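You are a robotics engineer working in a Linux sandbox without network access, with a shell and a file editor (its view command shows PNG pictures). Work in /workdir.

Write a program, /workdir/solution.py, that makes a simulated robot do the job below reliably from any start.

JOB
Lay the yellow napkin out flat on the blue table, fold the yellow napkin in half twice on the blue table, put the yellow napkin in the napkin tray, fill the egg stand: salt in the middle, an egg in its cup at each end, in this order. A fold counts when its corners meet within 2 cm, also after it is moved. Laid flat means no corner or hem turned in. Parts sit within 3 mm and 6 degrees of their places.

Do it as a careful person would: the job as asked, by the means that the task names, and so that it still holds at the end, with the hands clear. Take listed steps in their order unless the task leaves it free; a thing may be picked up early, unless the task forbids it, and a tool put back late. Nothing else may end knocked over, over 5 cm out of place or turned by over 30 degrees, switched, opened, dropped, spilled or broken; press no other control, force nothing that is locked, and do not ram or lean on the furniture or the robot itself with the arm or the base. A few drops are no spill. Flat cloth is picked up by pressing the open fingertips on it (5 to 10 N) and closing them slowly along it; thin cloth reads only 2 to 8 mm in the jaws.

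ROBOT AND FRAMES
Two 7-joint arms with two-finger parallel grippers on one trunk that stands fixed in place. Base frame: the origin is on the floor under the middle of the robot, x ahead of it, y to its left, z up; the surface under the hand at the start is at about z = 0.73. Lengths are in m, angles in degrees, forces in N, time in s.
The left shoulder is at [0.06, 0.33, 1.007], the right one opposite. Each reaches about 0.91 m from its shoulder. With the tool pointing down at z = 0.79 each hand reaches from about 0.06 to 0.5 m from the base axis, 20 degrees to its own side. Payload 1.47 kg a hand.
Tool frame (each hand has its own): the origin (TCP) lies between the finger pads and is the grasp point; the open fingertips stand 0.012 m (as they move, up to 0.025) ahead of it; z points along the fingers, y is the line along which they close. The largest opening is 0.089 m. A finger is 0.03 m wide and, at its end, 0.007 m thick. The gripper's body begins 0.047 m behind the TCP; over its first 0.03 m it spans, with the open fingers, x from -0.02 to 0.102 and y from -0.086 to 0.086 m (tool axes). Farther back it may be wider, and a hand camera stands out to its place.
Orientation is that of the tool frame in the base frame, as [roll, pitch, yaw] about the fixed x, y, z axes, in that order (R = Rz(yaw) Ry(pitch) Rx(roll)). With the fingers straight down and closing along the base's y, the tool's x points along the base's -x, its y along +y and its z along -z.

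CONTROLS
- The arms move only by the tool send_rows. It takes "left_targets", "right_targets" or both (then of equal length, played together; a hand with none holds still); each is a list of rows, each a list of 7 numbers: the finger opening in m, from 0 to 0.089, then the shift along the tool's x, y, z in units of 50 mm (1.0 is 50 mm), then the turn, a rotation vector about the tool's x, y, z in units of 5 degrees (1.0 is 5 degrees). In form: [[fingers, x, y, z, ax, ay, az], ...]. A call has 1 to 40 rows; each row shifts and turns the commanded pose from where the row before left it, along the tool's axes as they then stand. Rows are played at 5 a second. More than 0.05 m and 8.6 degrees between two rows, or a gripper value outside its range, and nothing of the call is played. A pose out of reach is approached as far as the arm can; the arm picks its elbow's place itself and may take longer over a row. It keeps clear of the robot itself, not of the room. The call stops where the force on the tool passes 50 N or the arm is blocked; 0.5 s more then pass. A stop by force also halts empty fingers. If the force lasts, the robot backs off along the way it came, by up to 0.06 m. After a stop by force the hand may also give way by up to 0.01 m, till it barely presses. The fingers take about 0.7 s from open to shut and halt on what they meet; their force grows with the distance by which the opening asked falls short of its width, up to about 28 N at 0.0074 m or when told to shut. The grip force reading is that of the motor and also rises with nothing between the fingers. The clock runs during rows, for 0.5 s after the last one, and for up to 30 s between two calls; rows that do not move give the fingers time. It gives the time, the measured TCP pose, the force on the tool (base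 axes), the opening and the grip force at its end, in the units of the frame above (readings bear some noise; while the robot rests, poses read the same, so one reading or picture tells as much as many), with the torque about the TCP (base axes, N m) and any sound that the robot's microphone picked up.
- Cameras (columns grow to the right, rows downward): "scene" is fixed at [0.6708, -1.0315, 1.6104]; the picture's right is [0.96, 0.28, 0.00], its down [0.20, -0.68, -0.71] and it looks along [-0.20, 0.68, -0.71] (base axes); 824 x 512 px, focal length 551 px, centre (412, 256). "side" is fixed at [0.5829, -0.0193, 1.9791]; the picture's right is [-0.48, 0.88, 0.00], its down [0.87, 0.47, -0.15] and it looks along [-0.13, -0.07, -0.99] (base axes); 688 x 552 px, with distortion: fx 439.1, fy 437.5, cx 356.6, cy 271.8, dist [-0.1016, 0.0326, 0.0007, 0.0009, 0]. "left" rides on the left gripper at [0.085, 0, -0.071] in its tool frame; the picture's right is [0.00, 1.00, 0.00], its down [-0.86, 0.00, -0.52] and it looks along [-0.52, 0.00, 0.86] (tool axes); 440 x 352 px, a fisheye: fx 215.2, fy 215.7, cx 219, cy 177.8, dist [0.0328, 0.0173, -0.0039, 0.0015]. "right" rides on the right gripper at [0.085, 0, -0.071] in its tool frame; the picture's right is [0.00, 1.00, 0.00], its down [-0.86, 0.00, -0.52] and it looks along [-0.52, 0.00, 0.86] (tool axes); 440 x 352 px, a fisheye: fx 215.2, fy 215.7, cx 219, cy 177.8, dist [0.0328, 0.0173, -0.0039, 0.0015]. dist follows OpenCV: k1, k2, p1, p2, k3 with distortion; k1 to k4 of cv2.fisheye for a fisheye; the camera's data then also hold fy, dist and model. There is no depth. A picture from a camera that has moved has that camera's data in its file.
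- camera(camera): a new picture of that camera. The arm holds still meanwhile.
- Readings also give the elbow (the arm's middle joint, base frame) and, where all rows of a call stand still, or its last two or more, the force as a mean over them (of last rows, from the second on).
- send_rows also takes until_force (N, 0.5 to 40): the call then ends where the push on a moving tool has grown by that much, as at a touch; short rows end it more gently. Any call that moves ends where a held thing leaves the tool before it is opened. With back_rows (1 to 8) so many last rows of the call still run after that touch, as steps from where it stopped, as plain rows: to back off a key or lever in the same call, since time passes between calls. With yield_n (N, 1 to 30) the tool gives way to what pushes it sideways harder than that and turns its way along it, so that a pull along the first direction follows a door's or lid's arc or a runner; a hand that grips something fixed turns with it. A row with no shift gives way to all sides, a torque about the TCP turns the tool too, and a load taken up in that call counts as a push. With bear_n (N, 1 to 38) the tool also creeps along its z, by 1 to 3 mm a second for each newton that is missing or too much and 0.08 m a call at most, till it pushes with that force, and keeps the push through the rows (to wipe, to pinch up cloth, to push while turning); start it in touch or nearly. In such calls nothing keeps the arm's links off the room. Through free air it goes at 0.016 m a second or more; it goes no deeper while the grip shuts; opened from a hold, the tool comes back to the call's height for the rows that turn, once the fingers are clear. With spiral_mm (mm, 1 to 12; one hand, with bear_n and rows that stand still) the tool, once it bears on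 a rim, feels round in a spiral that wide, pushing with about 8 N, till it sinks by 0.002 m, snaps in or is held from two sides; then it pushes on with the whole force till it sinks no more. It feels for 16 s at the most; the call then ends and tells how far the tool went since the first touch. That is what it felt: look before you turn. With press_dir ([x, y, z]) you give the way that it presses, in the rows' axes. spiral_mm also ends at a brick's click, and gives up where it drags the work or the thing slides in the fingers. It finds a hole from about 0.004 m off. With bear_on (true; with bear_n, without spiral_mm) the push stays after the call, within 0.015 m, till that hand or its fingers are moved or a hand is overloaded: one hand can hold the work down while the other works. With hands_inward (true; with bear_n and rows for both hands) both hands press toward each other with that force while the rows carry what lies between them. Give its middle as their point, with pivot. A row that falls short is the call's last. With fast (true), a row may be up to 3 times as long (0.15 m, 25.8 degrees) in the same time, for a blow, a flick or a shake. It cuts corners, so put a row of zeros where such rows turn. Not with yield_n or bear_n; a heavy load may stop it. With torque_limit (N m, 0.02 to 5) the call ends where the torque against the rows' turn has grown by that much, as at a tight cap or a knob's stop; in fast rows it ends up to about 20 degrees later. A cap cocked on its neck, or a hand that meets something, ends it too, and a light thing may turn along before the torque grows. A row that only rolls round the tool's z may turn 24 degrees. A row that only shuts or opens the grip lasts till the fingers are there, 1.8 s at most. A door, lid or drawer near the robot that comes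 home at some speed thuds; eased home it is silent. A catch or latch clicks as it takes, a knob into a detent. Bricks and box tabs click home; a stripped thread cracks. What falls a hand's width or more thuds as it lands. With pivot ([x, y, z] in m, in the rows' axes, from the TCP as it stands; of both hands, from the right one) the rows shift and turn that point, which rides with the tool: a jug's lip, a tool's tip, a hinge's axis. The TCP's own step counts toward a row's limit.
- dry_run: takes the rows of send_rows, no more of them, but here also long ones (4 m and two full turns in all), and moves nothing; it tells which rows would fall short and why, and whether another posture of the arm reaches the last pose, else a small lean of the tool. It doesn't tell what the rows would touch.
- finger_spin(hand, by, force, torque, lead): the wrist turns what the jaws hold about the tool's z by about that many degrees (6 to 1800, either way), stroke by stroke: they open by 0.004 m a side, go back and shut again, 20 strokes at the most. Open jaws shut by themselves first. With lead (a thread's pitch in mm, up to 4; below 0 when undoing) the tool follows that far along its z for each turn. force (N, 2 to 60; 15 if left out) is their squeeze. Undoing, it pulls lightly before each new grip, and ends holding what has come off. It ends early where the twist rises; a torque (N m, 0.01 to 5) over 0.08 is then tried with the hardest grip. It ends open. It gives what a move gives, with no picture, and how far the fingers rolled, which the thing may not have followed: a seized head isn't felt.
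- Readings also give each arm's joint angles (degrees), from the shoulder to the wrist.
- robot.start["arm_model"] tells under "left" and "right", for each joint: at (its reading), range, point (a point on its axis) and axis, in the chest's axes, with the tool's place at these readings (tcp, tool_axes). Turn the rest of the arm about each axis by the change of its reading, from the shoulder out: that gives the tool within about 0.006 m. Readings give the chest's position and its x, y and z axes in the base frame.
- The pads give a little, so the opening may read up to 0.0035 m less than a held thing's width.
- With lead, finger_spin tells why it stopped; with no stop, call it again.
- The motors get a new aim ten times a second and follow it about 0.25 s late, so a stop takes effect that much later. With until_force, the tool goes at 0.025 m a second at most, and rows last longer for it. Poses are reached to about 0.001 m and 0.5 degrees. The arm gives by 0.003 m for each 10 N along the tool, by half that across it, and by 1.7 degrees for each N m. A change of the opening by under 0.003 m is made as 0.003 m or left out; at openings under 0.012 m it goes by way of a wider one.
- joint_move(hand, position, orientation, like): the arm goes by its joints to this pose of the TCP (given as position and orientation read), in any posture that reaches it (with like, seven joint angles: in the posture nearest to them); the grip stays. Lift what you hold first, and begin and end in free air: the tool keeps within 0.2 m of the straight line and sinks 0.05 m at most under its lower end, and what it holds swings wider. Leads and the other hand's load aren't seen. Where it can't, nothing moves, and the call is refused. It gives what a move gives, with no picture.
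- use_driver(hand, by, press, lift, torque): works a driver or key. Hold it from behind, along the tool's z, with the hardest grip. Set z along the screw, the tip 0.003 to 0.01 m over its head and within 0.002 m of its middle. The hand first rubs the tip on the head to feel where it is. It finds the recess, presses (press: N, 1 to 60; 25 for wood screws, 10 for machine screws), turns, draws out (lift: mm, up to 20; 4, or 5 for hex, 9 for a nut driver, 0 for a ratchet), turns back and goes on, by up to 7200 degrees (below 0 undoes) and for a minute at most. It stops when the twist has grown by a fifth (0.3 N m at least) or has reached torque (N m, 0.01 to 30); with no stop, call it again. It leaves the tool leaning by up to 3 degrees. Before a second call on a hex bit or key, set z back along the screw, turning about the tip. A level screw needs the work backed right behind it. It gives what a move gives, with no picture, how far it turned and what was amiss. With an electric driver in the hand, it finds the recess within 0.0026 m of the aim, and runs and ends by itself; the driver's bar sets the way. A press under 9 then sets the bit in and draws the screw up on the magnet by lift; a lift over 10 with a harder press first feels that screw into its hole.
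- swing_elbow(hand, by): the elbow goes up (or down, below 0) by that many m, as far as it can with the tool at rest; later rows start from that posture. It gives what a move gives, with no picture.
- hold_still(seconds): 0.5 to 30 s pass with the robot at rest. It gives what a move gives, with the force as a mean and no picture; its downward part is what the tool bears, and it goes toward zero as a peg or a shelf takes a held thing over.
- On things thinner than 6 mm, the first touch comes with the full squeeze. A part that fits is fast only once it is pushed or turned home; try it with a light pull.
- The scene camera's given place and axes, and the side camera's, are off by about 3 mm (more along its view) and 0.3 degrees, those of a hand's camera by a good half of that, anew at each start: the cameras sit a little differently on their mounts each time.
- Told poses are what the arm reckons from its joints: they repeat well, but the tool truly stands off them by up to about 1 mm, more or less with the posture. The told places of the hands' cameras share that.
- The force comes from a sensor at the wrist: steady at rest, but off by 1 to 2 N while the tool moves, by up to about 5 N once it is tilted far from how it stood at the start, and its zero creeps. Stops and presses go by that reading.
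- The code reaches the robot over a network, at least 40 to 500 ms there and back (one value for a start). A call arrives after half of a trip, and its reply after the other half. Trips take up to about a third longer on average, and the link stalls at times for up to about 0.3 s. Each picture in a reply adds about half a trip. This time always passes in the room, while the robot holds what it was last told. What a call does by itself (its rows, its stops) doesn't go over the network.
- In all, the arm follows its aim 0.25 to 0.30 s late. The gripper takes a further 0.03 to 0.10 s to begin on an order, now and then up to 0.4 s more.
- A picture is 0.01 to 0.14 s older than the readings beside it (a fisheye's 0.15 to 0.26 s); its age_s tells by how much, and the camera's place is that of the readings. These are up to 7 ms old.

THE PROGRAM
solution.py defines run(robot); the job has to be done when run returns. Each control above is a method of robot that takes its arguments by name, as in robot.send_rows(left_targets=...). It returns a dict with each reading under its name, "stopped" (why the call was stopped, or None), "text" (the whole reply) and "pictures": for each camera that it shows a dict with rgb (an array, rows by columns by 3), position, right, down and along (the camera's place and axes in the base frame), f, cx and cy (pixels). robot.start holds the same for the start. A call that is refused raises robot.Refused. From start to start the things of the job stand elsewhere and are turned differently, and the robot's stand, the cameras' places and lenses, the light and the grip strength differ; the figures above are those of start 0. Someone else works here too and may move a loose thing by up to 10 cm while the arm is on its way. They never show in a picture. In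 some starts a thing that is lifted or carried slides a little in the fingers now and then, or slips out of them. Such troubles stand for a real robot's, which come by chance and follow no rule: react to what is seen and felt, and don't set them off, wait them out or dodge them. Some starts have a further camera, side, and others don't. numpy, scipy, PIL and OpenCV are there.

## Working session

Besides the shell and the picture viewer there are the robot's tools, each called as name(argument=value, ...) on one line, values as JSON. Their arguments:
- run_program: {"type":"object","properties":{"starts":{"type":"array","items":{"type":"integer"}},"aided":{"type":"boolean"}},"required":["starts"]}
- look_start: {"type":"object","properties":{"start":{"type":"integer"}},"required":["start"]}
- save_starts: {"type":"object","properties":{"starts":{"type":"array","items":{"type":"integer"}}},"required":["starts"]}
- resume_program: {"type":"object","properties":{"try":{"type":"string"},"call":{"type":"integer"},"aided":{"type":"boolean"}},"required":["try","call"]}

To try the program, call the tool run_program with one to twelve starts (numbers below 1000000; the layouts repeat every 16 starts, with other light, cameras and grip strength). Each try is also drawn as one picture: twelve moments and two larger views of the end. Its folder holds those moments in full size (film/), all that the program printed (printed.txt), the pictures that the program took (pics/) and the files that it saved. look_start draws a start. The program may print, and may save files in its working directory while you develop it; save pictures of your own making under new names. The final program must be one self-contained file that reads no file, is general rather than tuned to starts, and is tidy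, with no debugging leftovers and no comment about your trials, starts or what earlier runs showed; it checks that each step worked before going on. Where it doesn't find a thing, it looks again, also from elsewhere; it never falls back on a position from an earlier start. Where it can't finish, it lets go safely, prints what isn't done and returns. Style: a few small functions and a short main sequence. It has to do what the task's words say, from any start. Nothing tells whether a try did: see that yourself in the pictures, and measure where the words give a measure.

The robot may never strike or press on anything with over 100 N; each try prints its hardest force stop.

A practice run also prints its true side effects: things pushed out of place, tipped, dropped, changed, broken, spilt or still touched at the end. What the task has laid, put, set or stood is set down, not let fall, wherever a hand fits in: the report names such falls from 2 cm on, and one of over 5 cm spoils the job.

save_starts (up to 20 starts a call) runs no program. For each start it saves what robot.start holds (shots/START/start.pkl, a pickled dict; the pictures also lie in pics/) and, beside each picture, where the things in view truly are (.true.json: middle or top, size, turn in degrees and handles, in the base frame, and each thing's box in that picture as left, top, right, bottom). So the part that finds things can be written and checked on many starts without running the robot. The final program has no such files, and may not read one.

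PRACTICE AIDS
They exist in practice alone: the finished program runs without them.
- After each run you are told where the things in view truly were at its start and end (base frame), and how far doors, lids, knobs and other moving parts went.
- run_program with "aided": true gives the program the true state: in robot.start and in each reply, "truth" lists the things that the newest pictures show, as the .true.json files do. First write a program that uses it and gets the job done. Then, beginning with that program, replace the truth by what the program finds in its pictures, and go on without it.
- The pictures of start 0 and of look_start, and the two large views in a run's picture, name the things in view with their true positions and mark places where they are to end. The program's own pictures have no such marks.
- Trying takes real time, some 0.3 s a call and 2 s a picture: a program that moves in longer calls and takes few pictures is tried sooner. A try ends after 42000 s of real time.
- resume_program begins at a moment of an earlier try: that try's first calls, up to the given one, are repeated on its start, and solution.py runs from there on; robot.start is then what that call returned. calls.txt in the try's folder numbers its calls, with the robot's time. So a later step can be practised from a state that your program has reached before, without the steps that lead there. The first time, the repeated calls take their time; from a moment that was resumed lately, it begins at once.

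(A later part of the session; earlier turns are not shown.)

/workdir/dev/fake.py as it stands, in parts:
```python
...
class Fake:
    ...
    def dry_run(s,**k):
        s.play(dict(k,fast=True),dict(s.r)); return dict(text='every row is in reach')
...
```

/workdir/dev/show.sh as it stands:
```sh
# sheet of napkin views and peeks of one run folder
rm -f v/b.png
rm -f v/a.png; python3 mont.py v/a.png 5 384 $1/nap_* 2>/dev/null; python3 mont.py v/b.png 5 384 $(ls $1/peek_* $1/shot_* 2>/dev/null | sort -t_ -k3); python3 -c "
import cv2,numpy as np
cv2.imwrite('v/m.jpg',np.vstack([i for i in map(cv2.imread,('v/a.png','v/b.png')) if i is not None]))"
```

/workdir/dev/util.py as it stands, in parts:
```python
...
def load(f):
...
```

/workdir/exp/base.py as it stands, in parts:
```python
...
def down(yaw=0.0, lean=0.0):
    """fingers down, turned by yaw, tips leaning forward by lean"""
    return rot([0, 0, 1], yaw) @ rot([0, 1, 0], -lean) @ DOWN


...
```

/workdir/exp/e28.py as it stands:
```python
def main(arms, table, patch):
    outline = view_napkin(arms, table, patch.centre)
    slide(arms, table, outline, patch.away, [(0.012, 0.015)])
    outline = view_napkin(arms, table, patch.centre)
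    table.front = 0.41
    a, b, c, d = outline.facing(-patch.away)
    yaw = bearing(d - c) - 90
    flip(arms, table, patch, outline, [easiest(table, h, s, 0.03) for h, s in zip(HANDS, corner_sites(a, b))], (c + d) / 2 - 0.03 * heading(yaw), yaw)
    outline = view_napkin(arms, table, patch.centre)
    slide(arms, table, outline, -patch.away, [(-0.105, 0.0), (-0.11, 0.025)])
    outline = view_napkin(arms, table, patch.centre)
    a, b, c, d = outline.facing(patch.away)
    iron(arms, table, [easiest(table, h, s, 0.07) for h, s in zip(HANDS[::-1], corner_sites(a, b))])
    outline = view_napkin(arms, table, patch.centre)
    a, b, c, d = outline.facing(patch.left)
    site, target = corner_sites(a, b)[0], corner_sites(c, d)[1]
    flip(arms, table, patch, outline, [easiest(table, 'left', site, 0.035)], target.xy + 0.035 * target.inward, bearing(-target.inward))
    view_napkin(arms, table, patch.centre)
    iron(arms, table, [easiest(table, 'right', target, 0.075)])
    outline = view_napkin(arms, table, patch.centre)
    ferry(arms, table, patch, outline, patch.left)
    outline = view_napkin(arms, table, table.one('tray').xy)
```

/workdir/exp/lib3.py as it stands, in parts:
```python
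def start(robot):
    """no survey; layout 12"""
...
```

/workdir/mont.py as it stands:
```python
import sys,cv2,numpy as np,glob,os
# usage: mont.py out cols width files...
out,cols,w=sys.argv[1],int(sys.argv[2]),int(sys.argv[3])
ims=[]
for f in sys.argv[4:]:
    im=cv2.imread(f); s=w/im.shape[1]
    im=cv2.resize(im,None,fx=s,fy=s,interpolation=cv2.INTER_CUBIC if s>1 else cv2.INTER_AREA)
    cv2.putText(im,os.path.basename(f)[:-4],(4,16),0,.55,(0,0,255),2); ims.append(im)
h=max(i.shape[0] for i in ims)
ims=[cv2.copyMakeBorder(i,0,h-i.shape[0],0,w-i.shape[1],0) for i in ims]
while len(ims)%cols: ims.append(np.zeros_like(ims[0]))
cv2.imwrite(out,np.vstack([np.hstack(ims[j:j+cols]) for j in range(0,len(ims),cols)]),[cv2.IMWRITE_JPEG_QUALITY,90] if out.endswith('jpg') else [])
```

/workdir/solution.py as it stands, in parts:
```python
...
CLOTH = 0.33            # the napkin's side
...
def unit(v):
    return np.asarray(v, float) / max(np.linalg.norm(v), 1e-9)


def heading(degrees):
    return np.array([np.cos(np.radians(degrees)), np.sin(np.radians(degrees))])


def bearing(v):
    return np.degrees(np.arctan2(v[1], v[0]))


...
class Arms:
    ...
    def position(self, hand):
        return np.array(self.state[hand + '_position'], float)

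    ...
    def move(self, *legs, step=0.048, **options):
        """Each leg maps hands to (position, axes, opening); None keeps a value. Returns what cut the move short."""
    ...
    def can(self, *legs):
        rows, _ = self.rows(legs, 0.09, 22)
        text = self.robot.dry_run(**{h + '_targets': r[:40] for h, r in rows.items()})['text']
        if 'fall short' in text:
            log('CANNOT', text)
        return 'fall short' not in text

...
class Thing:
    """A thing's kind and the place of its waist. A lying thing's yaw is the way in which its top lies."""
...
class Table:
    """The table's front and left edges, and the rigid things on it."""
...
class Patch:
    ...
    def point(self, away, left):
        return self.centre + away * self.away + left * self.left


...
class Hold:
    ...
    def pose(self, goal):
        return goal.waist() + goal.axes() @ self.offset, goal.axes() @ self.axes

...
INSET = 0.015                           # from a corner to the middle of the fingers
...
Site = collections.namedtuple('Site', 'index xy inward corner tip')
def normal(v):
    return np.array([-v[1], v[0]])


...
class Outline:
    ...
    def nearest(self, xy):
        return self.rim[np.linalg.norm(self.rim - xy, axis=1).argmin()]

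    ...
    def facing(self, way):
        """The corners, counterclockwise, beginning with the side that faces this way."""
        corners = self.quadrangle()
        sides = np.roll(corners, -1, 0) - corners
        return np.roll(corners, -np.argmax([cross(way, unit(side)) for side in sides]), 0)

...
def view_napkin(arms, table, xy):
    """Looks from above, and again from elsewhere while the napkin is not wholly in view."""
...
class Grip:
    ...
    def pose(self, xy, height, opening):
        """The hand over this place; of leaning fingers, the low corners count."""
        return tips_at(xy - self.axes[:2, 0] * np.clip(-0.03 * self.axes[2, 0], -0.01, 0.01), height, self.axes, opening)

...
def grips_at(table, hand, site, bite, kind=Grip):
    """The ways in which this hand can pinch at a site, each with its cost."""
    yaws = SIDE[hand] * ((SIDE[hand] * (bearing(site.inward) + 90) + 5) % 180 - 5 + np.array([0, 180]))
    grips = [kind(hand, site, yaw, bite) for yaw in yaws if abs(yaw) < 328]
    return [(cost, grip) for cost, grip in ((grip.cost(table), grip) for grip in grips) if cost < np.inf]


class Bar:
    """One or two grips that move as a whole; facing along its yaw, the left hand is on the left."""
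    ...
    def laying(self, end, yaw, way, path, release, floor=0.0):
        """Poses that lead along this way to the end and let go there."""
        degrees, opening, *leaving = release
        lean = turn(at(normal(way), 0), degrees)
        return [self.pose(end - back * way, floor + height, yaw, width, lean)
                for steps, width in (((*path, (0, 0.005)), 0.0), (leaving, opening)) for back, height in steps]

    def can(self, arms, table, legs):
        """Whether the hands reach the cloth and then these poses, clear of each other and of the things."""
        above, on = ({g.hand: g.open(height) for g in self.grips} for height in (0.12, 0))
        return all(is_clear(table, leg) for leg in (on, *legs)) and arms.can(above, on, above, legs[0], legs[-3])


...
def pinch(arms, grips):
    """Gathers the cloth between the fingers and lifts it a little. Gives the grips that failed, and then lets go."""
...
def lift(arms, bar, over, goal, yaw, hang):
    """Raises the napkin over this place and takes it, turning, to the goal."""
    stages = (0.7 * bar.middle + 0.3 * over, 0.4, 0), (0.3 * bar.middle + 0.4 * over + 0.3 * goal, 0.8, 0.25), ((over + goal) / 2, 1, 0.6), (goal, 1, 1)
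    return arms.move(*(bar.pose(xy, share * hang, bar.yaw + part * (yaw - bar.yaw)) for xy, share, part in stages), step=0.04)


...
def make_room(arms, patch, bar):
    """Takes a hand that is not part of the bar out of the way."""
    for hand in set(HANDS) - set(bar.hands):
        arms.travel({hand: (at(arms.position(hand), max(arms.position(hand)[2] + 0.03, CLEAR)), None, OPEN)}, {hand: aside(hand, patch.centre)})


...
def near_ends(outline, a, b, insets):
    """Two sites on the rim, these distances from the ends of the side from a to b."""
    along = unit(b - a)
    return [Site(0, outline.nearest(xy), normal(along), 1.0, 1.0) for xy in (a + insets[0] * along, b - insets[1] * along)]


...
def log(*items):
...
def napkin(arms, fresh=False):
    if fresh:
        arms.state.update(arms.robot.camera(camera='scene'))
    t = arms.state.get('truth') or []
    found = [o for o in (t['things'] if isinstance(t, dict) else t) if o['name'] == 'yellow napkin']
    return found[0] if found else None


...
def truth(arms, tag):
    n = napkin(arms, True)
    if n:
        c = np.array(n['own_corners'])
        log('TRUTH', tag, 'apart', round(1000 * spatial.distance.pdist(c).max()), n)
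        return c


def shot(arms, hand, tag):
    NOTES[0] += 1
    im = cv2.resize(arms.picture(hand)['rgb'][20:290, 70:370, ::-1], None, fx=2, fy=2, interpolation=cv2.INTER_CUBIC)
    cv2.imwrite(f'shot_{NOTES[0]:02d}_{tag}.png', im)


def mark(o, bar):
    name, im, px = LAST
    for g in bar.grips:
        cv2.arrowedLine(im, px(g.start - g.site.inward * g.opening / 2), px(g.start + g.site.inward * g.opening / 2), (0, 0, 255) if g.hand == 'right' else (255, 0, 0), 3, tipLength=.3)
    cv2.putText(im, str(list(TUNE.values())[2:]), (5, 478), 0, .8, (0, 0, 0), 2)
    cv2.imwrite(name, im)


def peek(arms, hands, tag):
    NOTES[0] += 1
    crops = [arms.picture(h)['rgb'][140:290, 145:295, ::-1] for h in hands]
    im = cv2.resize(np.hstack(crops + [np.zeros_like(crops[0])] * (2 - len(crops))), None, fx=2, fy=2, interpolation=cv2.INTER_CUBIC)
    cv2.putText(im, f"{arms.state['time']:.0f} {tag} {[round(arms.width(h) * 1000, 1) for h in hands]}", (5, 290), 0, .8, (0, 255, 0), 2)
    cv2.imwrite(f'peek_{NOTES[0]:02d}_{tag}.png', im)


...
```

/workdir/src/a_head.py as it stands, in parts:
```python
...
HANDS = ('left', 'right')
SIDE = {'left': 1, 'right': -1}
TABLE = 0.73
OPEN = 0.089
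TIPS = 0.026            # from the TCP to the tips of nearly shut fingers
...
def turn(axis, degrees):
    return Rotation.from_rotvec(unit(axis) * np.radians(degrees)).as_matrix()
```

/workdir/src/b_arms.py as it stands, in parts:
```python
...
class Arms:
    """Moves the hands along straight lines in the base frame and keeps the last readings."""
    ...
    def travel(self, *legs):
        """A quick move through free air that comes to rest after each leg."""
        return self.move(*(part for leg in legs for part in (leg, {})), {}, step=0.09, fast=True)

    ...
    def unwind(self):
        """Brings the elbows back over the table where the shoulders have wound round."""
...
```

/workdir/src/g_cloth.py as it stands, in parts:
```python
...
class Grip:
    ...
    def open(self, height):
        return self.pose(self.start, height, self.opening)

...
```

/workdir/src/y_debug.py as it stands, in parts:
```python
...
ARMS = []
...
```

View /workdir/v/m.jpg

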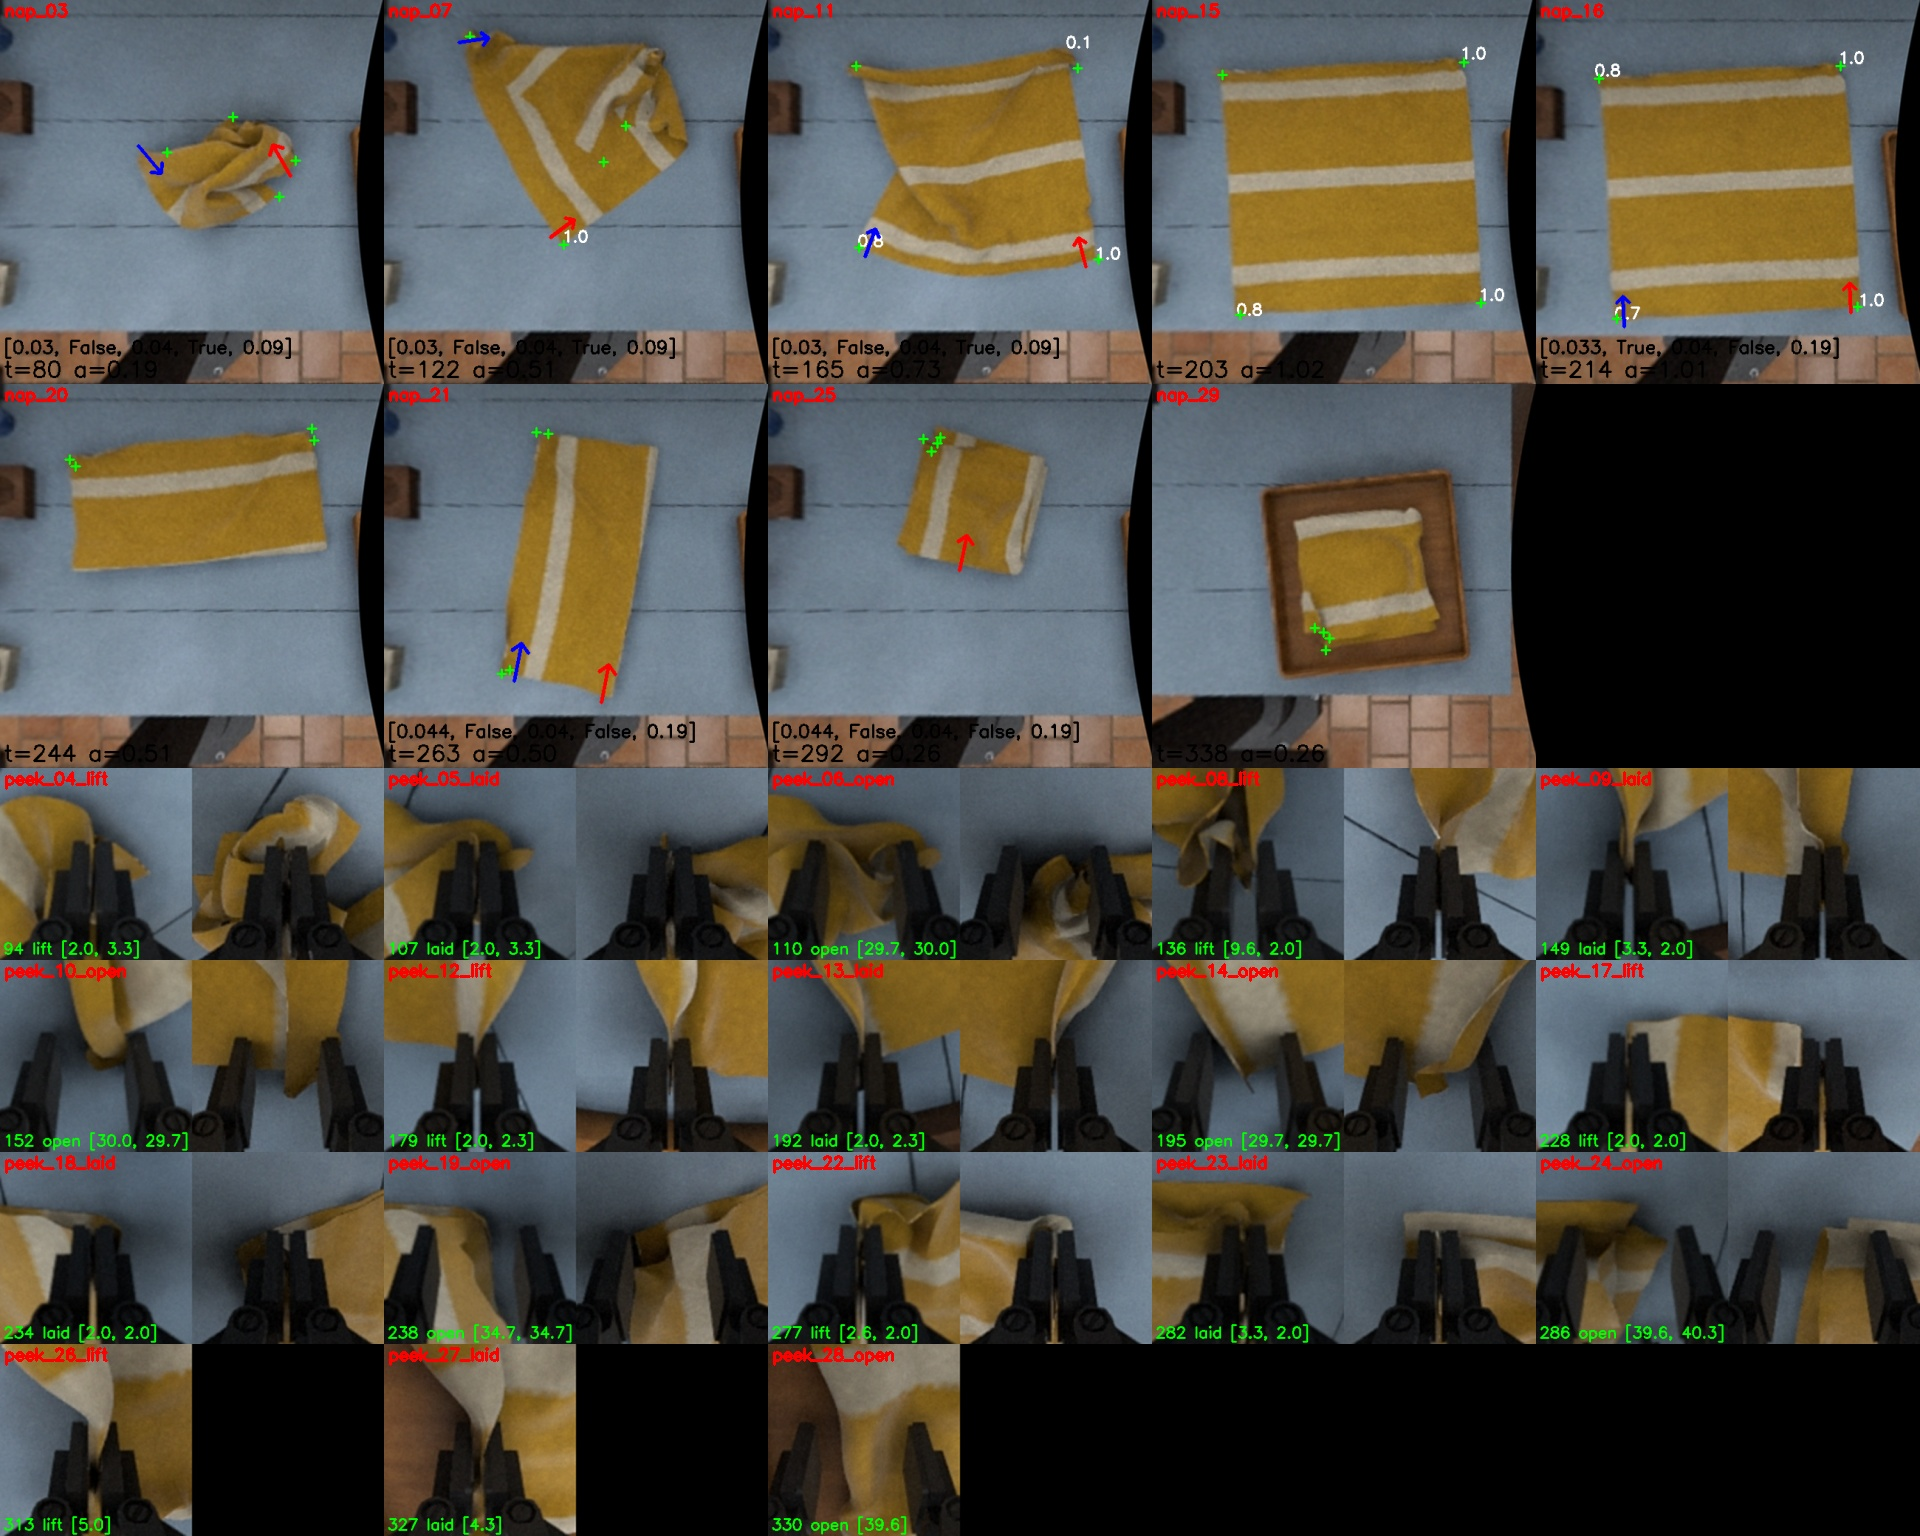

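```bash
cd /workdir; python3 -c "
import pickle,json
s=pickle.load(open('shots/0/start.pkl','rb'))
m=s['arm_model']
for h in m:
    print(h, m[h] if not isinstance(m[h],dict) else json.dumps(m[h])[:2500])
"; cat dev/util.py; cat x.sh; cat exp/lib3.py; ls shots
```

```text
left {"at": [32.68, -8.58, 7.55, 109.67, 1.13, 78.89, -140.11], "range": [[-175.0, 175.0], [-116.0, 118.0], [-175.0, 175.0], [-3.0, 181.0], [-175.0, 175.0], [-95.0, 178.0], [-175.0, 175.0]], "point": [[0.06, 0.33, 0.0], [0.06, 0.33, 0.0], [0.0232, 0.3536, 0.2897], [0.0628, 0.32, 0.2975], [0.331, 0.0936, 0.3072], [0.331, 0.0936, 0.3072], [0.3892, 0.0449, 0.2101]], "axis": [[0.0, 0.0, -1.0], [0.5399, 0.8417, 0.0], [0.1256, -0.0805, -0.9888], [0.6446, 0.7643, 0.0196], [-0.7524, 0.6296, 0.1936], [0.6418, 0.7669, 0.0002], [0.0006, -0.0008, 1.0]], "slides": [false, false, false, false, false, false, false], "tcp": [0.3892, 0.045, 0.0603], "tool_axes": [[-1.0, 0.0006, 0.0006], [0.0006, 1.0, 0.0008], [-0.0006, 0.0008, -1.0]]}
right {"at": [58.19, -42.79, -32.82, 127.27, -21.63, 90.51, -147.43], "range": [[-175.0, 175.0], [-116.0, 118.0], [-175.0, 175.0], [-3.0, 181.0], [-175.0, 175.0], [-95.0, 178.0], [-175.0, 175.0]], "point": [[0.06, -0.33, 0.0], [0.06, -0.33, 0.0], [-0.0449, -0.4991, 0.215], [-0.0037, -0.4866, 0.245], [0.2995, -0.3263, 0.3204], [0.2995, -0.3263, 0.3204], [0.3636, -0.2853, 0.2235]], "axis": [[0.0, 0.0, 1.0], [-0.8498, 0.5271, 0.0], [-0.3581, -0.5773, 0.7339], [-0.5045, 0.781, 0.3682], [0.8421, 0.5393, 0.0099], [-0.5393, 0.8421, -0.0005], [0.0011, 0.0001, -1.0]], "slides": [false, false, false, false, false, false, false], "tcp": [0.3638, -0.2853, 0.0737], "tool_axes": [[-1.0, -0.0012, -0.0011], [-0.0012, 1.0, 0.0001], [0.0011, 0.0001, -1.0]]}
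import json,cv2,numpy as np,glob,pickle
def load(f):
    d=json.load(open(f[:-4]+'.json'))
    d={k:(np.array(v) if isinstance(v,list) else v) for k,v in d.items()}
    d['rgb']=cv2.imread(f)[:,:,::-1].copy()
    if f.endswith(('left.png','right.png')):
        import os,sys; sys.path.insert(0,'/workdir'); import solution
        first=sorted(glob.glob(os.path.dirname(f)+'/*_'+f.split('_')[-1]))[:2][-1]
        d['hue']=solution.table_hue(dict(rgb=cv2.imread(first)[:,:,::-1]))
    return d
def truth(i):
    out={}
    for f in glob.glob(f'/workdir/shots/{i}/pics/*.true.json'):
        for o in json.load(open(f))['things']:
            out[(o['name'],tuple(o.get('centre',o.get('top'))))]=o
    return list(out.values())
def sheet(ims,cols,path):
    h=max(i.shape[0] for i in ims); w=max(i.shape[1] for i in ims)
    ims=[cv2.copyMakeBorder(i,0,h-i.shape[0]+2,0,w-i.shape[1]+2,0) for i in ims]
    while len(ims)%cols: ims.append(np.zeros_like(ims[0]))
    cv2.imwrite(path,np.vstack([np.hstack(ims[j:j+cols]) for j in range(0,len(ims),cols)])[:,:,::-1])
def project(pic,pts):
    v=np.asarray(pts,float)-pic['position']
    x,y,z=v@pic['right'],v@pic['down'],v@pic['along']
    r=np.maximum(np.hypot(x,y),1e-9)
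    k=pic.get('dist',[0]*5)
    if pic.get('model')=='fisheye':
        t=np.arctan2(r,z); s=t*np.polyval([k[3],k[2],k[1],k[0],1],t*t)/r
    else:
        z=np.maximum(z,1e-6); s=np.polyval([k[1],k[0],1],(r/z)**2)/z
    return np.stack([pic['cx']+pic['f']*s*x,pic['cy']+pic.get('fy',pic['f'])*s*y],-1)
def overhead(pic,x0,x1,y0,y1,z=.73,res=.001):
    X,Y=np.meshgrid(np.arange(x1,x0,-res),np.arange(y1,y0,-res),indexing='ij')
    uv=project(pic,np.stack([X,Y,np.full_like(X,z)],-1)).astype(np.float32)
    return cv2.remap(pic['rgb'],uv[...,0]-.5,uv[...,1]-.5,cv2.INTER_CUBIC)
def centre(i):
    T=truth(i)
    for o in T:
        if o['name']=='blue table': return o['top'][0],o['top'][1]
    o=[o for o in T if o['name']=='egg stand'][0]['centre']; return o[0]-.014,o[1]-.335
cat src/[a-y]_*.py "$@" > solution.py; python3 -c "import solution"


def start(robot):
    """no survey; layout 12"""
    arms = Arms(robot)
    ARMS.append(arms)
    table = Table.__new__(Table)
    table.front, table.left = 0.42, 0.445
    table.things = [Thing('tray', (0.678, -0.331), -109), Thing('stand', (0.715, 0.27), 90), Thing('holder', (0.5, 0.27), 90),
                    Thing('salt', (0.603, 0.241)), Thing('egg', (0.442, 0.225))]
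    arms.hue['right'] = table_hue(robot.start['pictures']['right'])
    return arms, table, Patch((0.605, -0.02), 0)


def run(robot):
    try:
        main(*start(robot))
    except Exception:
        import traceback
        log(*traceback.format_exc().split('\n')[-8:])
0
1
10
11
12
13
14
15
2
3
4
5
6
7
8
9
```

```bash
cd /workdir; for s in runs/031_start*; do grep PATCH $s/log.txt | cut -c1-200; done; grep -h CANNOT -A2 runs/031_start3[2-9]/log.txt | cut -c1-260 | sed 's/[0-9.]\+/N/g' | sort | uniq -c | sort -rn | head -20
```

```text
   4.6 PATCH [0.457, -0.187] 0 front 0.272 tray [0.4324, -0.5358] 6.076
   3.8 PATCH [0.553, -0.14] 0 front 0.368 tray [0.5608, -0.501] 14.526
   4.2 PATCH [0.505, -0.072] 0 front 0.320 tray [0.6047, -0.3892] -0.785
   3.9 PATCH [0.503, -0.182] 0 front 0.318 tray [0.6069, -0.5163] 85.675
   3.8 PATCH [0.599, -0.1078] 0 front 0.414 tray [0.7141, -0.4243] 14.283
   3.4 PATCH [0.495, -0.045] -12 front 0.270 tray [0.4508, -0.3684] 62.622
   3.9 PATCH [0.583, -0.099] -8 front 0.368 tray [0.5609, -0.4082] 77.257
   3.8 PATCH [0.555, -0.122] 0 front 0.370 tray [0.6793, -0.4791] 63.140
   3.2 PATCH [0.501, -0.062] 0 front 0.316 tray [0.5737, -0.3674] 0.853
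   4.0 PATCH [0.553, -0.184] 0 front 0.368 tray [0.6321, -0.5084] 85.409
   3.9 PATCH [0.551, -0.034] 0 front 0.366 tray [0.6472, -0.3975] 24.200
   4.1 PATCH [0.553, -0.113] 0 front 0.368 tray [0.6556, -0.4743] 56.012
     16   N CANNOT left hand would fall short: row N, N, N, N (row N: the arm would meet the other arm; short by N m and N degrees; another posture of the arm reaches the last pose)
     14  N CANNOT right hand would fall short: row N, N, N, N, N, N, N, N, N (row N: joint N at its end (N is at the shoulder); short by N m and N degrees; another posture of the arm reaches the last pose)
     14   N CANNOT right hand would fall short: row N, N, N, N, N, N, N, N, N (row N: joint N at its end (N is at the shoulder); short by N m and N degrees; another posture of the arm reaches the last pose)
     13   N CANNOT left hand would fall short: row N, N, N (row N: the arm would meet the other arm; short by N m and N degrees; another posture of the arm reaches the last pose)
     10   N CANNOT left hand would fall short: row N, N, N, N, N, N, N, N, N, N, N (row N: the arm would meet the other arm; short by N m and N degrees; another posture of the arm reaches the last pose)
     10   N CANNOT left hand would fall short: row N, N, N, N, N (row N: the arm would meet the other arm; short by N m and N degrees; another posture of the arm reaches the last pose)
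      9 right hand would fall short: r
      8   N CANNOT left hand would fall short: row N, N, N, N, N, N, N, N (row N: the arm would meet the other arm; short by N m and N degrees; another posture of the arm reaches the last pose)
      8   N CANNOT left hand would fall short: row N, N, N, N, N, N (row N: the arm would meet the other arm; short by N m and N degrees; another posture of the arm reaches the last pose)
      8   N CANNOT left hand would fall short: row N (row N: the arm would meet the other arm; short by N m and N degrees; another posture of the arm reaches the last pose)
      7 right hand would fall short: row N, N,
      7  N CANNOT right hand would fall short: row N, N, N, N, N, N, N, N, N, N, N, N, N, N, N, N, N, N, N, N, N, N, N (row N: joint N at its end (N is at the shoulder); short by N m and N degrees;
      7   N CANNOT left hand would fall short: row N, N, N, N, N, N, N, N, N (row N: the arm would meet the other arm; short by N m and N degrees; another posture of the arm reaches the last pose)
      7   N CANNOT left hand would fall short: row N, N (row N: the arm would meet the other arm; short by N m and N degrees; another posture of the arm reaches the last pose)
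      6 right hand would fall short: 
      6 right hand would fall shor
      6  N CANNOT right hand would fall short: row N, N, N, N, N, N, N, N, N, N, N, N, N, N, N, N, N, N, N, N, N, N, N, N, N, N (row N: joint N at its end (N is at the shoulder); short by N m and N
      5 right hand would fall short: row N
      5 right hand wo
      5 right han
```

```bash
cd /workdir; cat > exp/e32.py <<'EOF'


def run(robot):
    arms = Arms(robot)
    ARMS.append(arms)

    def poses(x, yc, z, span, tilt, opening=0.0):
        out = {}
        for h in HANDS:
            axes = turn((0, 1, 0), -tilt) @ down(270 * SIDE[h])
            out[h] = (np.array([x, yc + SIDE[h] * span / 2, TABLE + z]) - TIPS * axes[:, 2], axes, opening)
        return out
    arms.travel({h: ((0.4, 0.25 * SIDE[h] - 0.1, 1.05), down(270 * SIDE[h]), OPEN) for h in HANDS})
    arms.unwind()
    for front, yc in [(.27, -.187), (.27, -.045), (.32, -.18), (.32, -.06), (.37, -.184), (.37, -.034), (.42, -.11)]:
        for span in (0.29, 0.125):
            arms.travel(poses(0.42, yc, 0.25, span, 0))
            for tilt in (25, 45):
                legs = [poses(front - 0.03, yc, 0.12, span, tilt, 0.07), poses(front - 0.02, yc, -0.005, span, tilt, 0.07), poses(front, yc, 0, span, tilt),
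                        poses(front + 0.13, yc, 0.12, span, 0), poses(front + 0.27, yc, 0.005, span, -25)]
                rows, _ = arms.rows(legs, 0.09, 22)
                text = robot.dry_run(**{h + '_targets': r[:40] for h, r in rows.items()})['text']
                with open('log.txt', 'a') as f:
                    f.write(f"{front} {yc} {span} {tilt} n={len(rows['left'])} {text}\n")
EOF
sh x.sh exp/e32.py
```

```text
(no output)
```

run_program(starts=[0], aided=true)

```text
start 0: the program ran to its end; ended at 42 s after 43 calls; force stops 0; side effects: none; picture: runs/032_start0/film.png
truly, at the start (base frame, m): yellow napkin middle [0.49, -0.239, 0.754], its own corners [[0.557, -0.243, 0.731], [0.499, -0.328, 0.733], [0.45, -0.306, 0.731], [0.51, -0.154, 0.731]], 19% lying open; blue table top [0.551, -0.215, 0.73], turned -90.0 degrees; tray top [0.43, -0.536, 0.736], turned -84.0 degrees; egg cup middle [0.474, 0.206, 0.753], turned -118.0 degrees; boiled egg middle [0.346, 0.148, 0.762], turned -98.0 degrees; egg cup middle [0.442, -0.053, 0.753], turned 177.0 degrees; boiled egg middle [0.454, 0.088, 0.758], turned -89.0 degrees; salt shaker middle [0.361, -0.059, 0.76], turned 162.0 degrees; pulp egg holder middle [0.341, 0.111, 0.74], turned -98.0 degrees; egg stand middle [0.565, 0.12, 0.74], turned -90.0 degrees; napkin tray middle [0.43, -0.536, 0.744], turned -84.0 degrees
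truly, at the end (base frame, m): yellow napkin middle [0.49, -0.239, 0.754], its own corners [[0.557, -0.243, 0.731], [0.499, -0.328, 0.733], [0.45, -0.306, 0.731], [0.51, -0.154, 0.731]], 19% lying open; blue table top [0.551, -0.215, 0.73], turned -90.0 degrees; tray top [0.43, -0.536, 0.736], turned -84.0 degrees; egg cup middle [0.474, 0.206, 0.753], turned -118.0 degrees; boiled egg middle [0.346, 0.148, 0.762], turned -98.0 degrees; egg cup middle [0.442, -0.053, 0.753], turned 177.0 degrees; boiled egg middle [0.454, 0.088, 0.758], turned -89.0 degrees; salt shaker middle [0.361, -0.059, 0.76], turned 162.0 degrees; pulp egg holder middle [0.341, 0.111, 0.74], turned -98.0 degrees; egg stand middle [0.565, 0.12, 0.74], turned -90.0 degrees
truly, parts that move: radio tuning knob turns from 0 (shut) to 270 (open) degrees: 0 at the start, 0 to 0 on the way, 0 at the end
```

```bash
cd /workdir; cut -c1-250 runs/032_start0/log.txt
```

```text
0.27 -0.187 0.29 25 n=12 right hand would fall short: row 3, 4, 5, 6, 7 (row 3: joint 2, 4 at its end (1 is at the shoulder); short by 0.044 m and 5.0 degrees; another posture of the arm reaches the last pose)
0.27 -0.187 0.29 45 n=12 left hand would fall short: row 5, 7, 8, 9, 10, 11, 12 (row 5: the arm would meet the robot's body; short by 0.005 m and 0.0 degrees; another posture of the arm reaches the last pose)
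right hand would fall short: row 2, 3, 4, 5, 6, 7, 8 (row 2: joint 2, 4 at its end (1 is at the shoulder); short by 0.009 m and 2.0 degrees; another posture of the arm reaches the last pose)
0.27 -0.187 0.125 25 n=12 left hand would fall short: row 12 (row 12: the arm is stretched; short by 0.027 m and 4.0 degrees; no clear posture reaches the last pose from here; it does with the tool turned by [0.0, -30.0, 0.0] degrees about the base a
right hand would fall short: row 3, 4, 5, 6, 7 (row 3: joint 2, 4 at its end (1 is at the shoulder); short by 0.024 m and 3.0 degrees; another posture of the arm reaches the last pose)
0.27 -0.187 0.125 45 n=12 left hand would fall short: row 3, 4, 5, 6, 7, 12 (row 3: the arm would meet the robot's body; short by 0.019 m and 4.0 degrees; no clear posture reaches the last pose from here; it does with the tool turned by [0.0, -30.0, 
right hand would fall short: row 3, 4, 5, 6, 7, 8 (row 3: joint 4 at its end (1 is at the shoulder); short by 0.077 m and 14.0 degrees; another posture of the arm reaches the last pose)
0.27 -0.045 0.29 25 n=12 left hand would fall short: row 5, 6 (row 5: the arm would meet the robot's body; short by 0.06 m and 0.0 degrees; another posture of the arm reaches the last pose)
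right hand would fall short: row 3, 4, 5, 6, 7 (row 3: joint 4, 7 at its end (1 is at the shoulder); short by 0.008 m and 1.0 degrees; another posture of the arm reaches the last pose)
0.27 -0.045 0.29 45 n=12 left hand would fall short: row 3, 4, 5, 6, 7 (row 3: the arm would meet the robot's body; short by 0.03 m and 6.0 degrees; another posture of the arm reaches the last pose)
right hand would fall short: row 3, 4, 5, 6, 7 (row 3: joint 4, 7 at its end (1 is at the shoulder); short by 0.059 m and 10.0 degrees; another posture of the arm reaches the last pose)
0.27 -0.045 0.125 25 n=12 right hand would fall short: row 5, 6 (row 5: the arm would meet the robot's body; short by 0.06 m and 0.0 degrees; another posture of the arm reaches the last pose)
0.27 -0.045 0.125 45 n=12 right hand would fall short: row 3, 4, 5, 6, 7 (row 3: the arm would meet the robot's body; short by 0.029 m and 5.0 degrees; another posture of the arm reaches the last pose)
0.32 -0.18 0.29 25 n=12 left hand would fall short: row 12 (row 12: the arm is stretched; short by 0.019 m and 2.0 degrees; no clear posture reaches the last pose from here; it does with the tool turned by [0.0, -30.0, 0.0] degrees about the base axe
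right hand would fall short: row 3, 4, 5, 6, 7 (row 3: joint 4 at its end (1 is at the shoulder); short by 0.019 m and 2.0 degrees; another posture of the arm reaches the last pose)
0.32 -0.18 0.29 45 n=12 left hand would fall short: row 5, 6, 7, 12 (row 5: the arm would meet the robot's body; short by 0.044 m and 0.0 degrees; no clear posture reaches the last pose from here; it does with the tool turned by [0.0, -30.0, 0.0] deg
right hand would fall short: row 3, 4, 5, 6, 7 (row 3: joint 4 at its end (1 is at the shoulder); short by 0.065 m and 15.0 degrees; another posture of the arm reaches the last pose)
0.32 -0.18 0.125 25 n=12 left hand would fall short: row 12 (row 12: the arm is stretched; short by 0.06 m and 8.0 degrees; no clear posture reaches the last pose from here; it does with the tool turned by [-19.0, -21.0, 9.0] degrees about the base a
right hand would fall short: row 4, 5, 6 (row 4: joint 2, 4 at its end (1 is at the shoulder); short by 0.061 m and 0.0 degrees; another posture of the arm reaches the last pose)
0.32 -0.18 0.125 45 n=12 left hand would fall short: row 3, 4, 5, 6, 12 (row 3: the arm would meet the robot's body; short by 0.008 m and 2.0 degrees; no clear posture reaches the last pose from here; it does with the tool turned by [-19.0, -21.0, 9.
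right hand would fall short: row 3, 4, 5, 6, 7 (row 3: joint 4 at its end (1 is at the shoulder); short by 0.064 m and 15.0 degrees; another posture of the arm reaches the last pose)
0.32 -0.06 0.29 25 n=12 right hand would fall short: row 4, 5, 6 (row 4: the arm would meet the robot's body; short by 0.039 m and 0.0 degrees; another posture of the arm reaches the last pose)
0.32 -0.06 0.29 45 n=12 left hand would fall short: row 3, 4, 5, 6, 7 (row 3: the arm would meet the robot's body; short by 0.03 m and 7.0 degrees; another posture of the arm reaches the last pose)
right hand would fall short: row 3, 4, 5, 6, 7 (row 3: joint 4, 7 at its end (1 is at the shoulder); short by 0.041 m and 10.0 degrees; another posture of the arm reaches the last pose)
0.32 -0.06 0.125 25 n=12 left hand would fall short: row 12 (row 12: the arm is stretched; short by 0.004 m and 1.0 degrees; no clear posture reaches the last pose from here; it does with the tool turned by [0.0, -15.0, 0.0] degrees about the base ax
right hand would fall short: row 5, 6 (row 5: the arm would meet the robot's body; short by 0.051 m and 0.0 degrees; another posture of the arm reaches the last pose)
0.32 -0.06 0.125 45 n=12 left hand would fall short: row 7, 8, 9, 10, 11, 12 (row 7: the arm would meet the robot's body; short by 0.022 m and 5.0 degrees; no clear posture reaches the last pose from here; it does with the tool turned by [0.0, -15.0,
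right hand would fall short: row 3, 4, 5, 6, 7 (row 3: the arm would meet the robot's body; short by 0.021 m and 5.0 degrees; another posture of the arm reaches the last pose)
0.37 -0.184 0.29 25 n=11 left hand would fall short: row 11 (row 11: the arm is stretched; short by 0.058 m and 7.0 degrees; no clear posture reaches the last pose from here; it does with the tool turned by [0.0, -30.0, 0.0] degrees about the base ax
0.37 -0.184 0.29 45 n=12 left hand would fall short: row 5, 12 (row 5: the arm would meet the robot's body; short by 0.042 m and 0.0 degrees; no clear posture reaches the last pose from here; it does with the tool turned by [0.0, -30.0, 0.0] degrees 
right hand would fall short: row 3, 4, 5, 6, 7 (row 3: joint 4 at its end (1 is at the shoulder); short by 0.055 m and 15.0 degrees; another posture of the arm reaches the last pose)
0.37 -0.184 0.125 25 n=11 left hand would fall short: row 10, 11 (row 10: the arm is stretched; short by 0.036 m and 5.0 degrees; no clear posture reaches the last pose from here)
0.37 -0.184 0.125 45 n=12 left hand would fall short: row 4, 5, 6, 11, 12 (row 4: the arm would meet the robot's body; short by 0.04 m and 0.0 degrees; no clear posture reaches the last pose from here)
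right hand would fall short: row 3, 4, 5, 6 (row 3: joint 4 at its end (1 is at the shoulder); short by 0.03 m and 8.0 degrees; another posture of the arm reaches the last pose)
0.37 -0.034 0.29 25 n=11 left hand would fall short: row 11 (row 11: the arm is stretched; short by 0.008 m and 1.0 degrees; no clear posture reaches the last pose from here; it does with the tool turned by [0.0, -15.0, 0.0] degrees about the base ax
right hand would fall short: row 4, 5 (row 4: the arm would meet the robot's body; short by 0.042 m and 0.0 degrees; another posture of the arm reaches the last pose)
0.37 -0.034 0.29 45 n=12 left hand would fall short: row 3, 4, 5, 6, 7, 12 (row 3: the arm would meet the robot's body; short by 0.009 m and 2.0 degrees; no clear posture reaches the last pose from here; it does with the tool turned by [0.0, -15.0, 0
right hand would fall short: row 3, 4, 5, 6, 7 (row 3: joint 4, 7 at its end (1 is at the shoulder); short by 0.011 m and 3.0 degrees; another posture of the arm reaches the last pose)
0.37 -0.034 0.125 25 n=11 left hand would fall short: row 11 (row 11: the arm is stretched; short by 0.031 m and 4.0 degrees; no clear posture reaches the last pose from here; it does with the tool turned by [0.0, -30.0, 0.0] degrees about the base a
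right hand would fall short: row 11 (row 11: the arm is stretched; short by 0.012 m and 1.0 degrees; no clear posture reaches the last pose from here; it does with the tool turned by [0.0, -15.0, 0.0] degrees about the base axes)
0.37 -0.034 0.125 45 n=12 left hand would fall short: row 12 (row 12: the arm is stretched; short by 0.031 m and 4.0 degrees; no clear posture reaches the last pose from here; it does with the tool turned by [0.0, -30.0, 0.0] degrees about the base a
right hand would fall short: row 3, 4, 5, 6, 7, 12 (row 3: the arm would meet the robot's body; short by 0.016 m and 4.0 degrees; no clear posture reaches the last pose from here; it does with the tool turned by [0.0, -15.0, 0.0] degrees about the ba
0.42 -0.11 0.29 25 n=11 left hand would fall short: row 10, 11 (row 10: the arm is stretched; short by 0.003 m and 0.0 degrees; no clear posture reaches the last pose from here)
right hand would fall short: row 11 (row 11: the arm is stretched; short by 0.023 m and 3.0 degrees; no clear posture reaches the last pose from here; it does with the tool turned by [0.0, -30.0, 0.0] degrees about the base axes)
0.42 -0.11 0.29 45 n=12 left hand would fall short: row 11, 12 (row 11: the arm is stretched; short by 0.003 m and 0.0 degrees; no clear posture reaches the last pose from here)
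right hand would fall short: row 12 (row 12: the arm is stretched; short by 0.026 m and 3.0 degrees; no clear posture reaches the last pose from here; it does with the tool turned by [0.0, -30.0, 0.0] degrees about the base axes)
0.42 -0.11 0.125 25 n=11 left hand would fall short: row 10, 11 (row 10: the arm is stretched; short by 0.036 m and 5.0 degrees; no clear posture reaches the last pose from here)
right hand would fall short: row 11 (row 11: the arm is stretched; short by 0.033 m and 4.0 degrees; no clear posture reaches the last pose from here; it does with the tool turned by [0.0, -30.0, 0.0] degrees about the base axes)
0.42 -0.11 0.125 45 n=12 left hand would fall short: row 11, 12 (row 11: the arm is stretched; short by 0.037 m and 5.0 degrees; no clear posture reaches the last pose from here)
right hand would fall short: row 3, 4, 5, 6, 7, 12 (row 3: the arm would meet the robot's body; short by 0.023 m and 7.0 degrees; no clear posture reaches the last pose from here; it does with the tool turned by [0.0, -30.0, 0.0] degrees about the ba
```

```bash
cd /workdir
cat > exp/e33.py <<'EOF'

TENT = 0, 0.045, (-0.019, 0.004), (-0.019, 0.012), (-0.019, 0.04), (-0.019, 0.11)


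def own(arms):
    return np.array(napkin(arms, True)['own_corners'])


def fold_back(arms, table, patch, outline, bar, hems, yaw, bite, reach, held):
    """held: the xy of the held corners that have to meet"""
    way, inward = heading(yaw), heading(bar.yaw)
    sideways = [(xy - bar.middle) @ normal(inward) for xy in held]
    hang = CLOTH - bite
    first = [bar.pose(hems + s * way, h, yaw) for s, h in ((-0.05, hang + 0.01), (0.03, hang - 0.04), (0.165, hang - 0.175), (0.12, 0.1), (0.08, 0.065))]
    log('CAN', arms.can({g.hand: g.open(0.12) for g in bar.grips}, {g.hand: g.open(0) for g in bar.grips}, *first))
    mark(outline, bar)
    make_room(arms, patch, bar)
    truth(arms, 'before')
    if pinch(arms, bar.grips):
        return False
    lift(arms, bar, outline.middle, hems - 0.05 * way, yaw, hang + 0.01)
    truth(arms, 'hung')
    arms.move(*first[1:3], step=0.03)
    truth(arms, 'half')
    arms.move(*first[3:], {'rows': 1}, step=0.03)
    middle = hems + reach * way
    for back, height in ((0.02, 0.03), (0, 0.005)):
        for h in bar.hands:
            shot(arms, h, 'look' + h)
        c = truth(arms, 'look')
        low = c[np.argsort(np.linalg.norm(c - arms.position(bar.hands[0]), axis=1) if len(held) == 1 else -c[:, 2])[2:], :2] if back else c[index, :2]
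        index = [int(np.linalg.norm(c[:, :2] - p, axis=1).argmin()) for p in low]
        if len(held) == 2:
            low = low[np.argsort(-low @ normal(way))]
            yaw = bearing(low[0] - low[1]) - 90
        middle = low.mean(0) - np.mean(sideways) * normal(heading(yaw)) + reach * heading(yaw)
        log('aim', middle, yaw, index)
        arms.move(bar.pose(middle + back * heading(yaw), height, yaw), {'rows': 1}, step=0.015)
    _, opened, stroked, raised, clear = bar.laying(middle, yaw, -heading(yaw), (), TENT)
    peek(arms, bar.hands, 'laid')
    truth(arms, 'laid')
    arms.move({**opened, 'rows': 3}, {'rows': 1})
    peek(arms, bar.hands, 'open')
    arms.move({**stroked, 'step': 0.01}, {**raised, 'step': 0.02}, clear)
    truth(arms, 'released')
    return True


def main(arms, table, patch):
    outline = view_napkin(arms, table, patch.centre)
    a, b, c, d = outline.facing(-patch.away)
    sites, bite = near_ends(outline, a, b, (INSET, INSET)), 0.026
    bar = Bar([min(grips_at(table, h, s, bite), key=lambda p: p[0] - 0.0005 * abs(p[1].yaw))[1] for h, s in zip(HANDS, sites)])
    fold_back(arms, table, patch, outline, bar, patch.point(-0.08, 0), patch.yaw, bite, 0.018, [outline.nearest(a), outline.nearest(b)])
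    outline = view_napkin(arms, table, patch.centre)
    a, b, c, d = outline.facing(-patch.left)
    site, bite = Site(0, outline.nearest((a + b) / 2), normal(unit(b - a)), 0, 0), 0.04
    grip = min(grips_at(table, 'right', site, bite), key=lambda p: p[1].axes[0, 0])[1]
    bar = Bar([grip], bearing(site.inward))
    fold_back(arms, table, patch, outline, bar, outline.middle - 0.08 * patch.left, bar.yaw, bite, 0.03, [outline.nearest(a)])
    outline = view_napkin(arms, table, patch.centre)
EOF
sh x.sh exp/lib3.py exp/e33.py; python3 - <<'EOF'
import sys; sys.path.insert(0,'/workdir')
from solution import *
t=Table.__new__(Table); t.front,t.left=.42,.445; t.things=[Thing('tray', (0.678, -0.331), -109)]
s=Site(0,np.array([.6,-.18]),np.array([0,1.]),0,0)
print([(c,g.yaw,g.axes[:,0]) for c,g in grips_at(t,'right',s,.04)])
print([(c,g.yaw,g.axes[:,0]) for c,g in grips_at(t,'left',Site(0,np.array([.6,.14]),np.array([0,-1.]),0,0),.04)])
EOF
```

```text
[]
[(np.float64(0.0), np.float64(0.0), array([-1.,  0.,  0.])), (np.float64(0.0), np.float64(180.0), array([ 1.0000000e+00, -1.2246468e-16,  0.0000000e+00]))]
```

```bash
cd /workdir; python3 - <<'EOF'
s=open('exp/e33.py').read()
s=s.replace("outline.facing(-patch.left)","outline.facing(patch.left)").replace("grips_at(table, 'right', site, bite)","grips_at(table, 'left', site, bite)")
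s=s.replace("outline.middle - 0.08 * patch.left, bar.yaw, bite, 0.03, [outline.nearest(a)]","outline.middle + 0.08 * patch.left, bar.yaw, bite, 0.03, [outline.nearest(b)]")
open('exp/e33.py','w').write(s)
EOF
sh x.sh exp/lib3.py exp/e33.py
```

```text
(no output)
```

resume_program(try="014_start12", call=61, aided=true)

```text
start 12: the program ran to its end; ended at 107 s after 4 calls; force stops 0; side effects: none; picture: runs/033_start12/film.png
truly, at the start (base frame, m): yellow napkin middle [0.696, -0.058, 0.748], its own corners [[0.765, -0.05, 0.731], [0.751, -0.138, 0.738], [0.677, -0.128, 0.738], [0.694, 0.047, 0.731]], 20% lying open; blue table top [0.701, -0.065, 0.73], turned -90.0 degrees; tray top [0.678, -0.331, 0.736], turned -109.0 degrees; egg cup middle [0.597, 0.397, 0.753], turned 177.0 degrees; boiled egg middle [0.516, 0.381, 0.758], turned -133.0 degrees; egg cup middle [0.755, 0.12, 0.753], turned 128.0 degrees; boiled egg middle [0.442, 0.225, 0.758], turned -25.0 degrees; salt shaker middle [0.603, 0.241, 0.76], turned 26.0 degrees; pulp egg holder middle [0.5, 0.27, 0.74], turned -90.0 degrees; napkin tray middle [0.678, -0.331, 0.744], turned -109.0 degrees
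truly, at the end (base frame, m): yellow napkin middle [0.59, -0.027, 0.732], its own corners [[0.75, 0.144, 0.742], [0.752, -0.188, 0.738], [0.428, -0.199, 0.736], [0.422, 0.13, 0.731]], 94% lying open; blue table top [0.701, -0.065, 0.73], turned -90.0 degrees; tray top [0.678, -0.331, 0.736], turned -109.0 degrees; egg cup middle [0.597, 0.397, 0.753], turned 177.0 degrees; boiled egg middle [0.516, 0.381, 0.758], turned -133.0 degrees; egg cup middle [0.616, 0.319, 0.753], turned 98.0 degrees; boiled egg middle [0.442, 0.225, 0.758], turned -25.0 degrees; salt shaker middle [0.603, 0.241, 0.76], turned 26.0 degrees; pulp egg holder middle [0.5, 0.27, 0.74], turned -90.0 degrees; napkin tray middle [0.678, -0.331, 0.744], turned -109.0 degrees
truly, parts that move: terrace window handle turns from 0 (shut) to 90 (open) degrees: 0 at the start, 0 to 0 on the way, 0 at the end; radio tuning knob turns from 0 (shut) to 270 (open) degrees: 0 at the start, 0 to 0 on the way, 0 at the end; radio volume knob turns from 0 (shut) to 270 (open) degrees: 0 at the start, 0 to 0 on the way, 0 at the end; coaster drawer slides from 0 (shut) to 328 (open) mm: 0 at the start, 0 to 0 on the way, 0 at the end
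```

```bash
cd /workdir; grep -vE "joints|quad" runs/033_start12/log.txt | cut -c1-250; sh dev/show.sh runs/033_start12
```

```text
 106.5 UNWOUND left [118.0, 52.0, -135.0, 127.0, 34.0, 94.0, 63.0] [8.0, -30.0, 1.0, 130.0, 1.0, 81.0, 98.0]
 106.5 view 1 1.000 [0.332, 0.323, 0.325, 0.338] [6.0, 1.0, 4.0, 4.0] own=[[0.75, 0.144, 0.742], [0.752, -0.188, 0.738], [0.428, -0.199, 0.736], [0.422, 0.13, 0.731]] top=0.753 open=0.94
 106.5   File "solution.py", line 1492, in run     main(*start(robot))     ~~~~^^^^^^^^^^^^^^^   File "solution.py", line 1548, in main     bar = Bar([min(grips_at(table, h, s, bite), key=lambda p: p[0] - 0.0005 * abs(p[1].yaw))[1] for h, s in zip(HATraceback (most recent call last):
  File "/workdir/mont.py", line 9, in <module>
    h=max(i.shape[0] for i in ims)
ValueError: max() iterable argument is empty
[ WARN:0@0.015] global loadsave.cpp:275 findDecoder imread_('v/b.png'): can't open/read file: check file path/integrity
```

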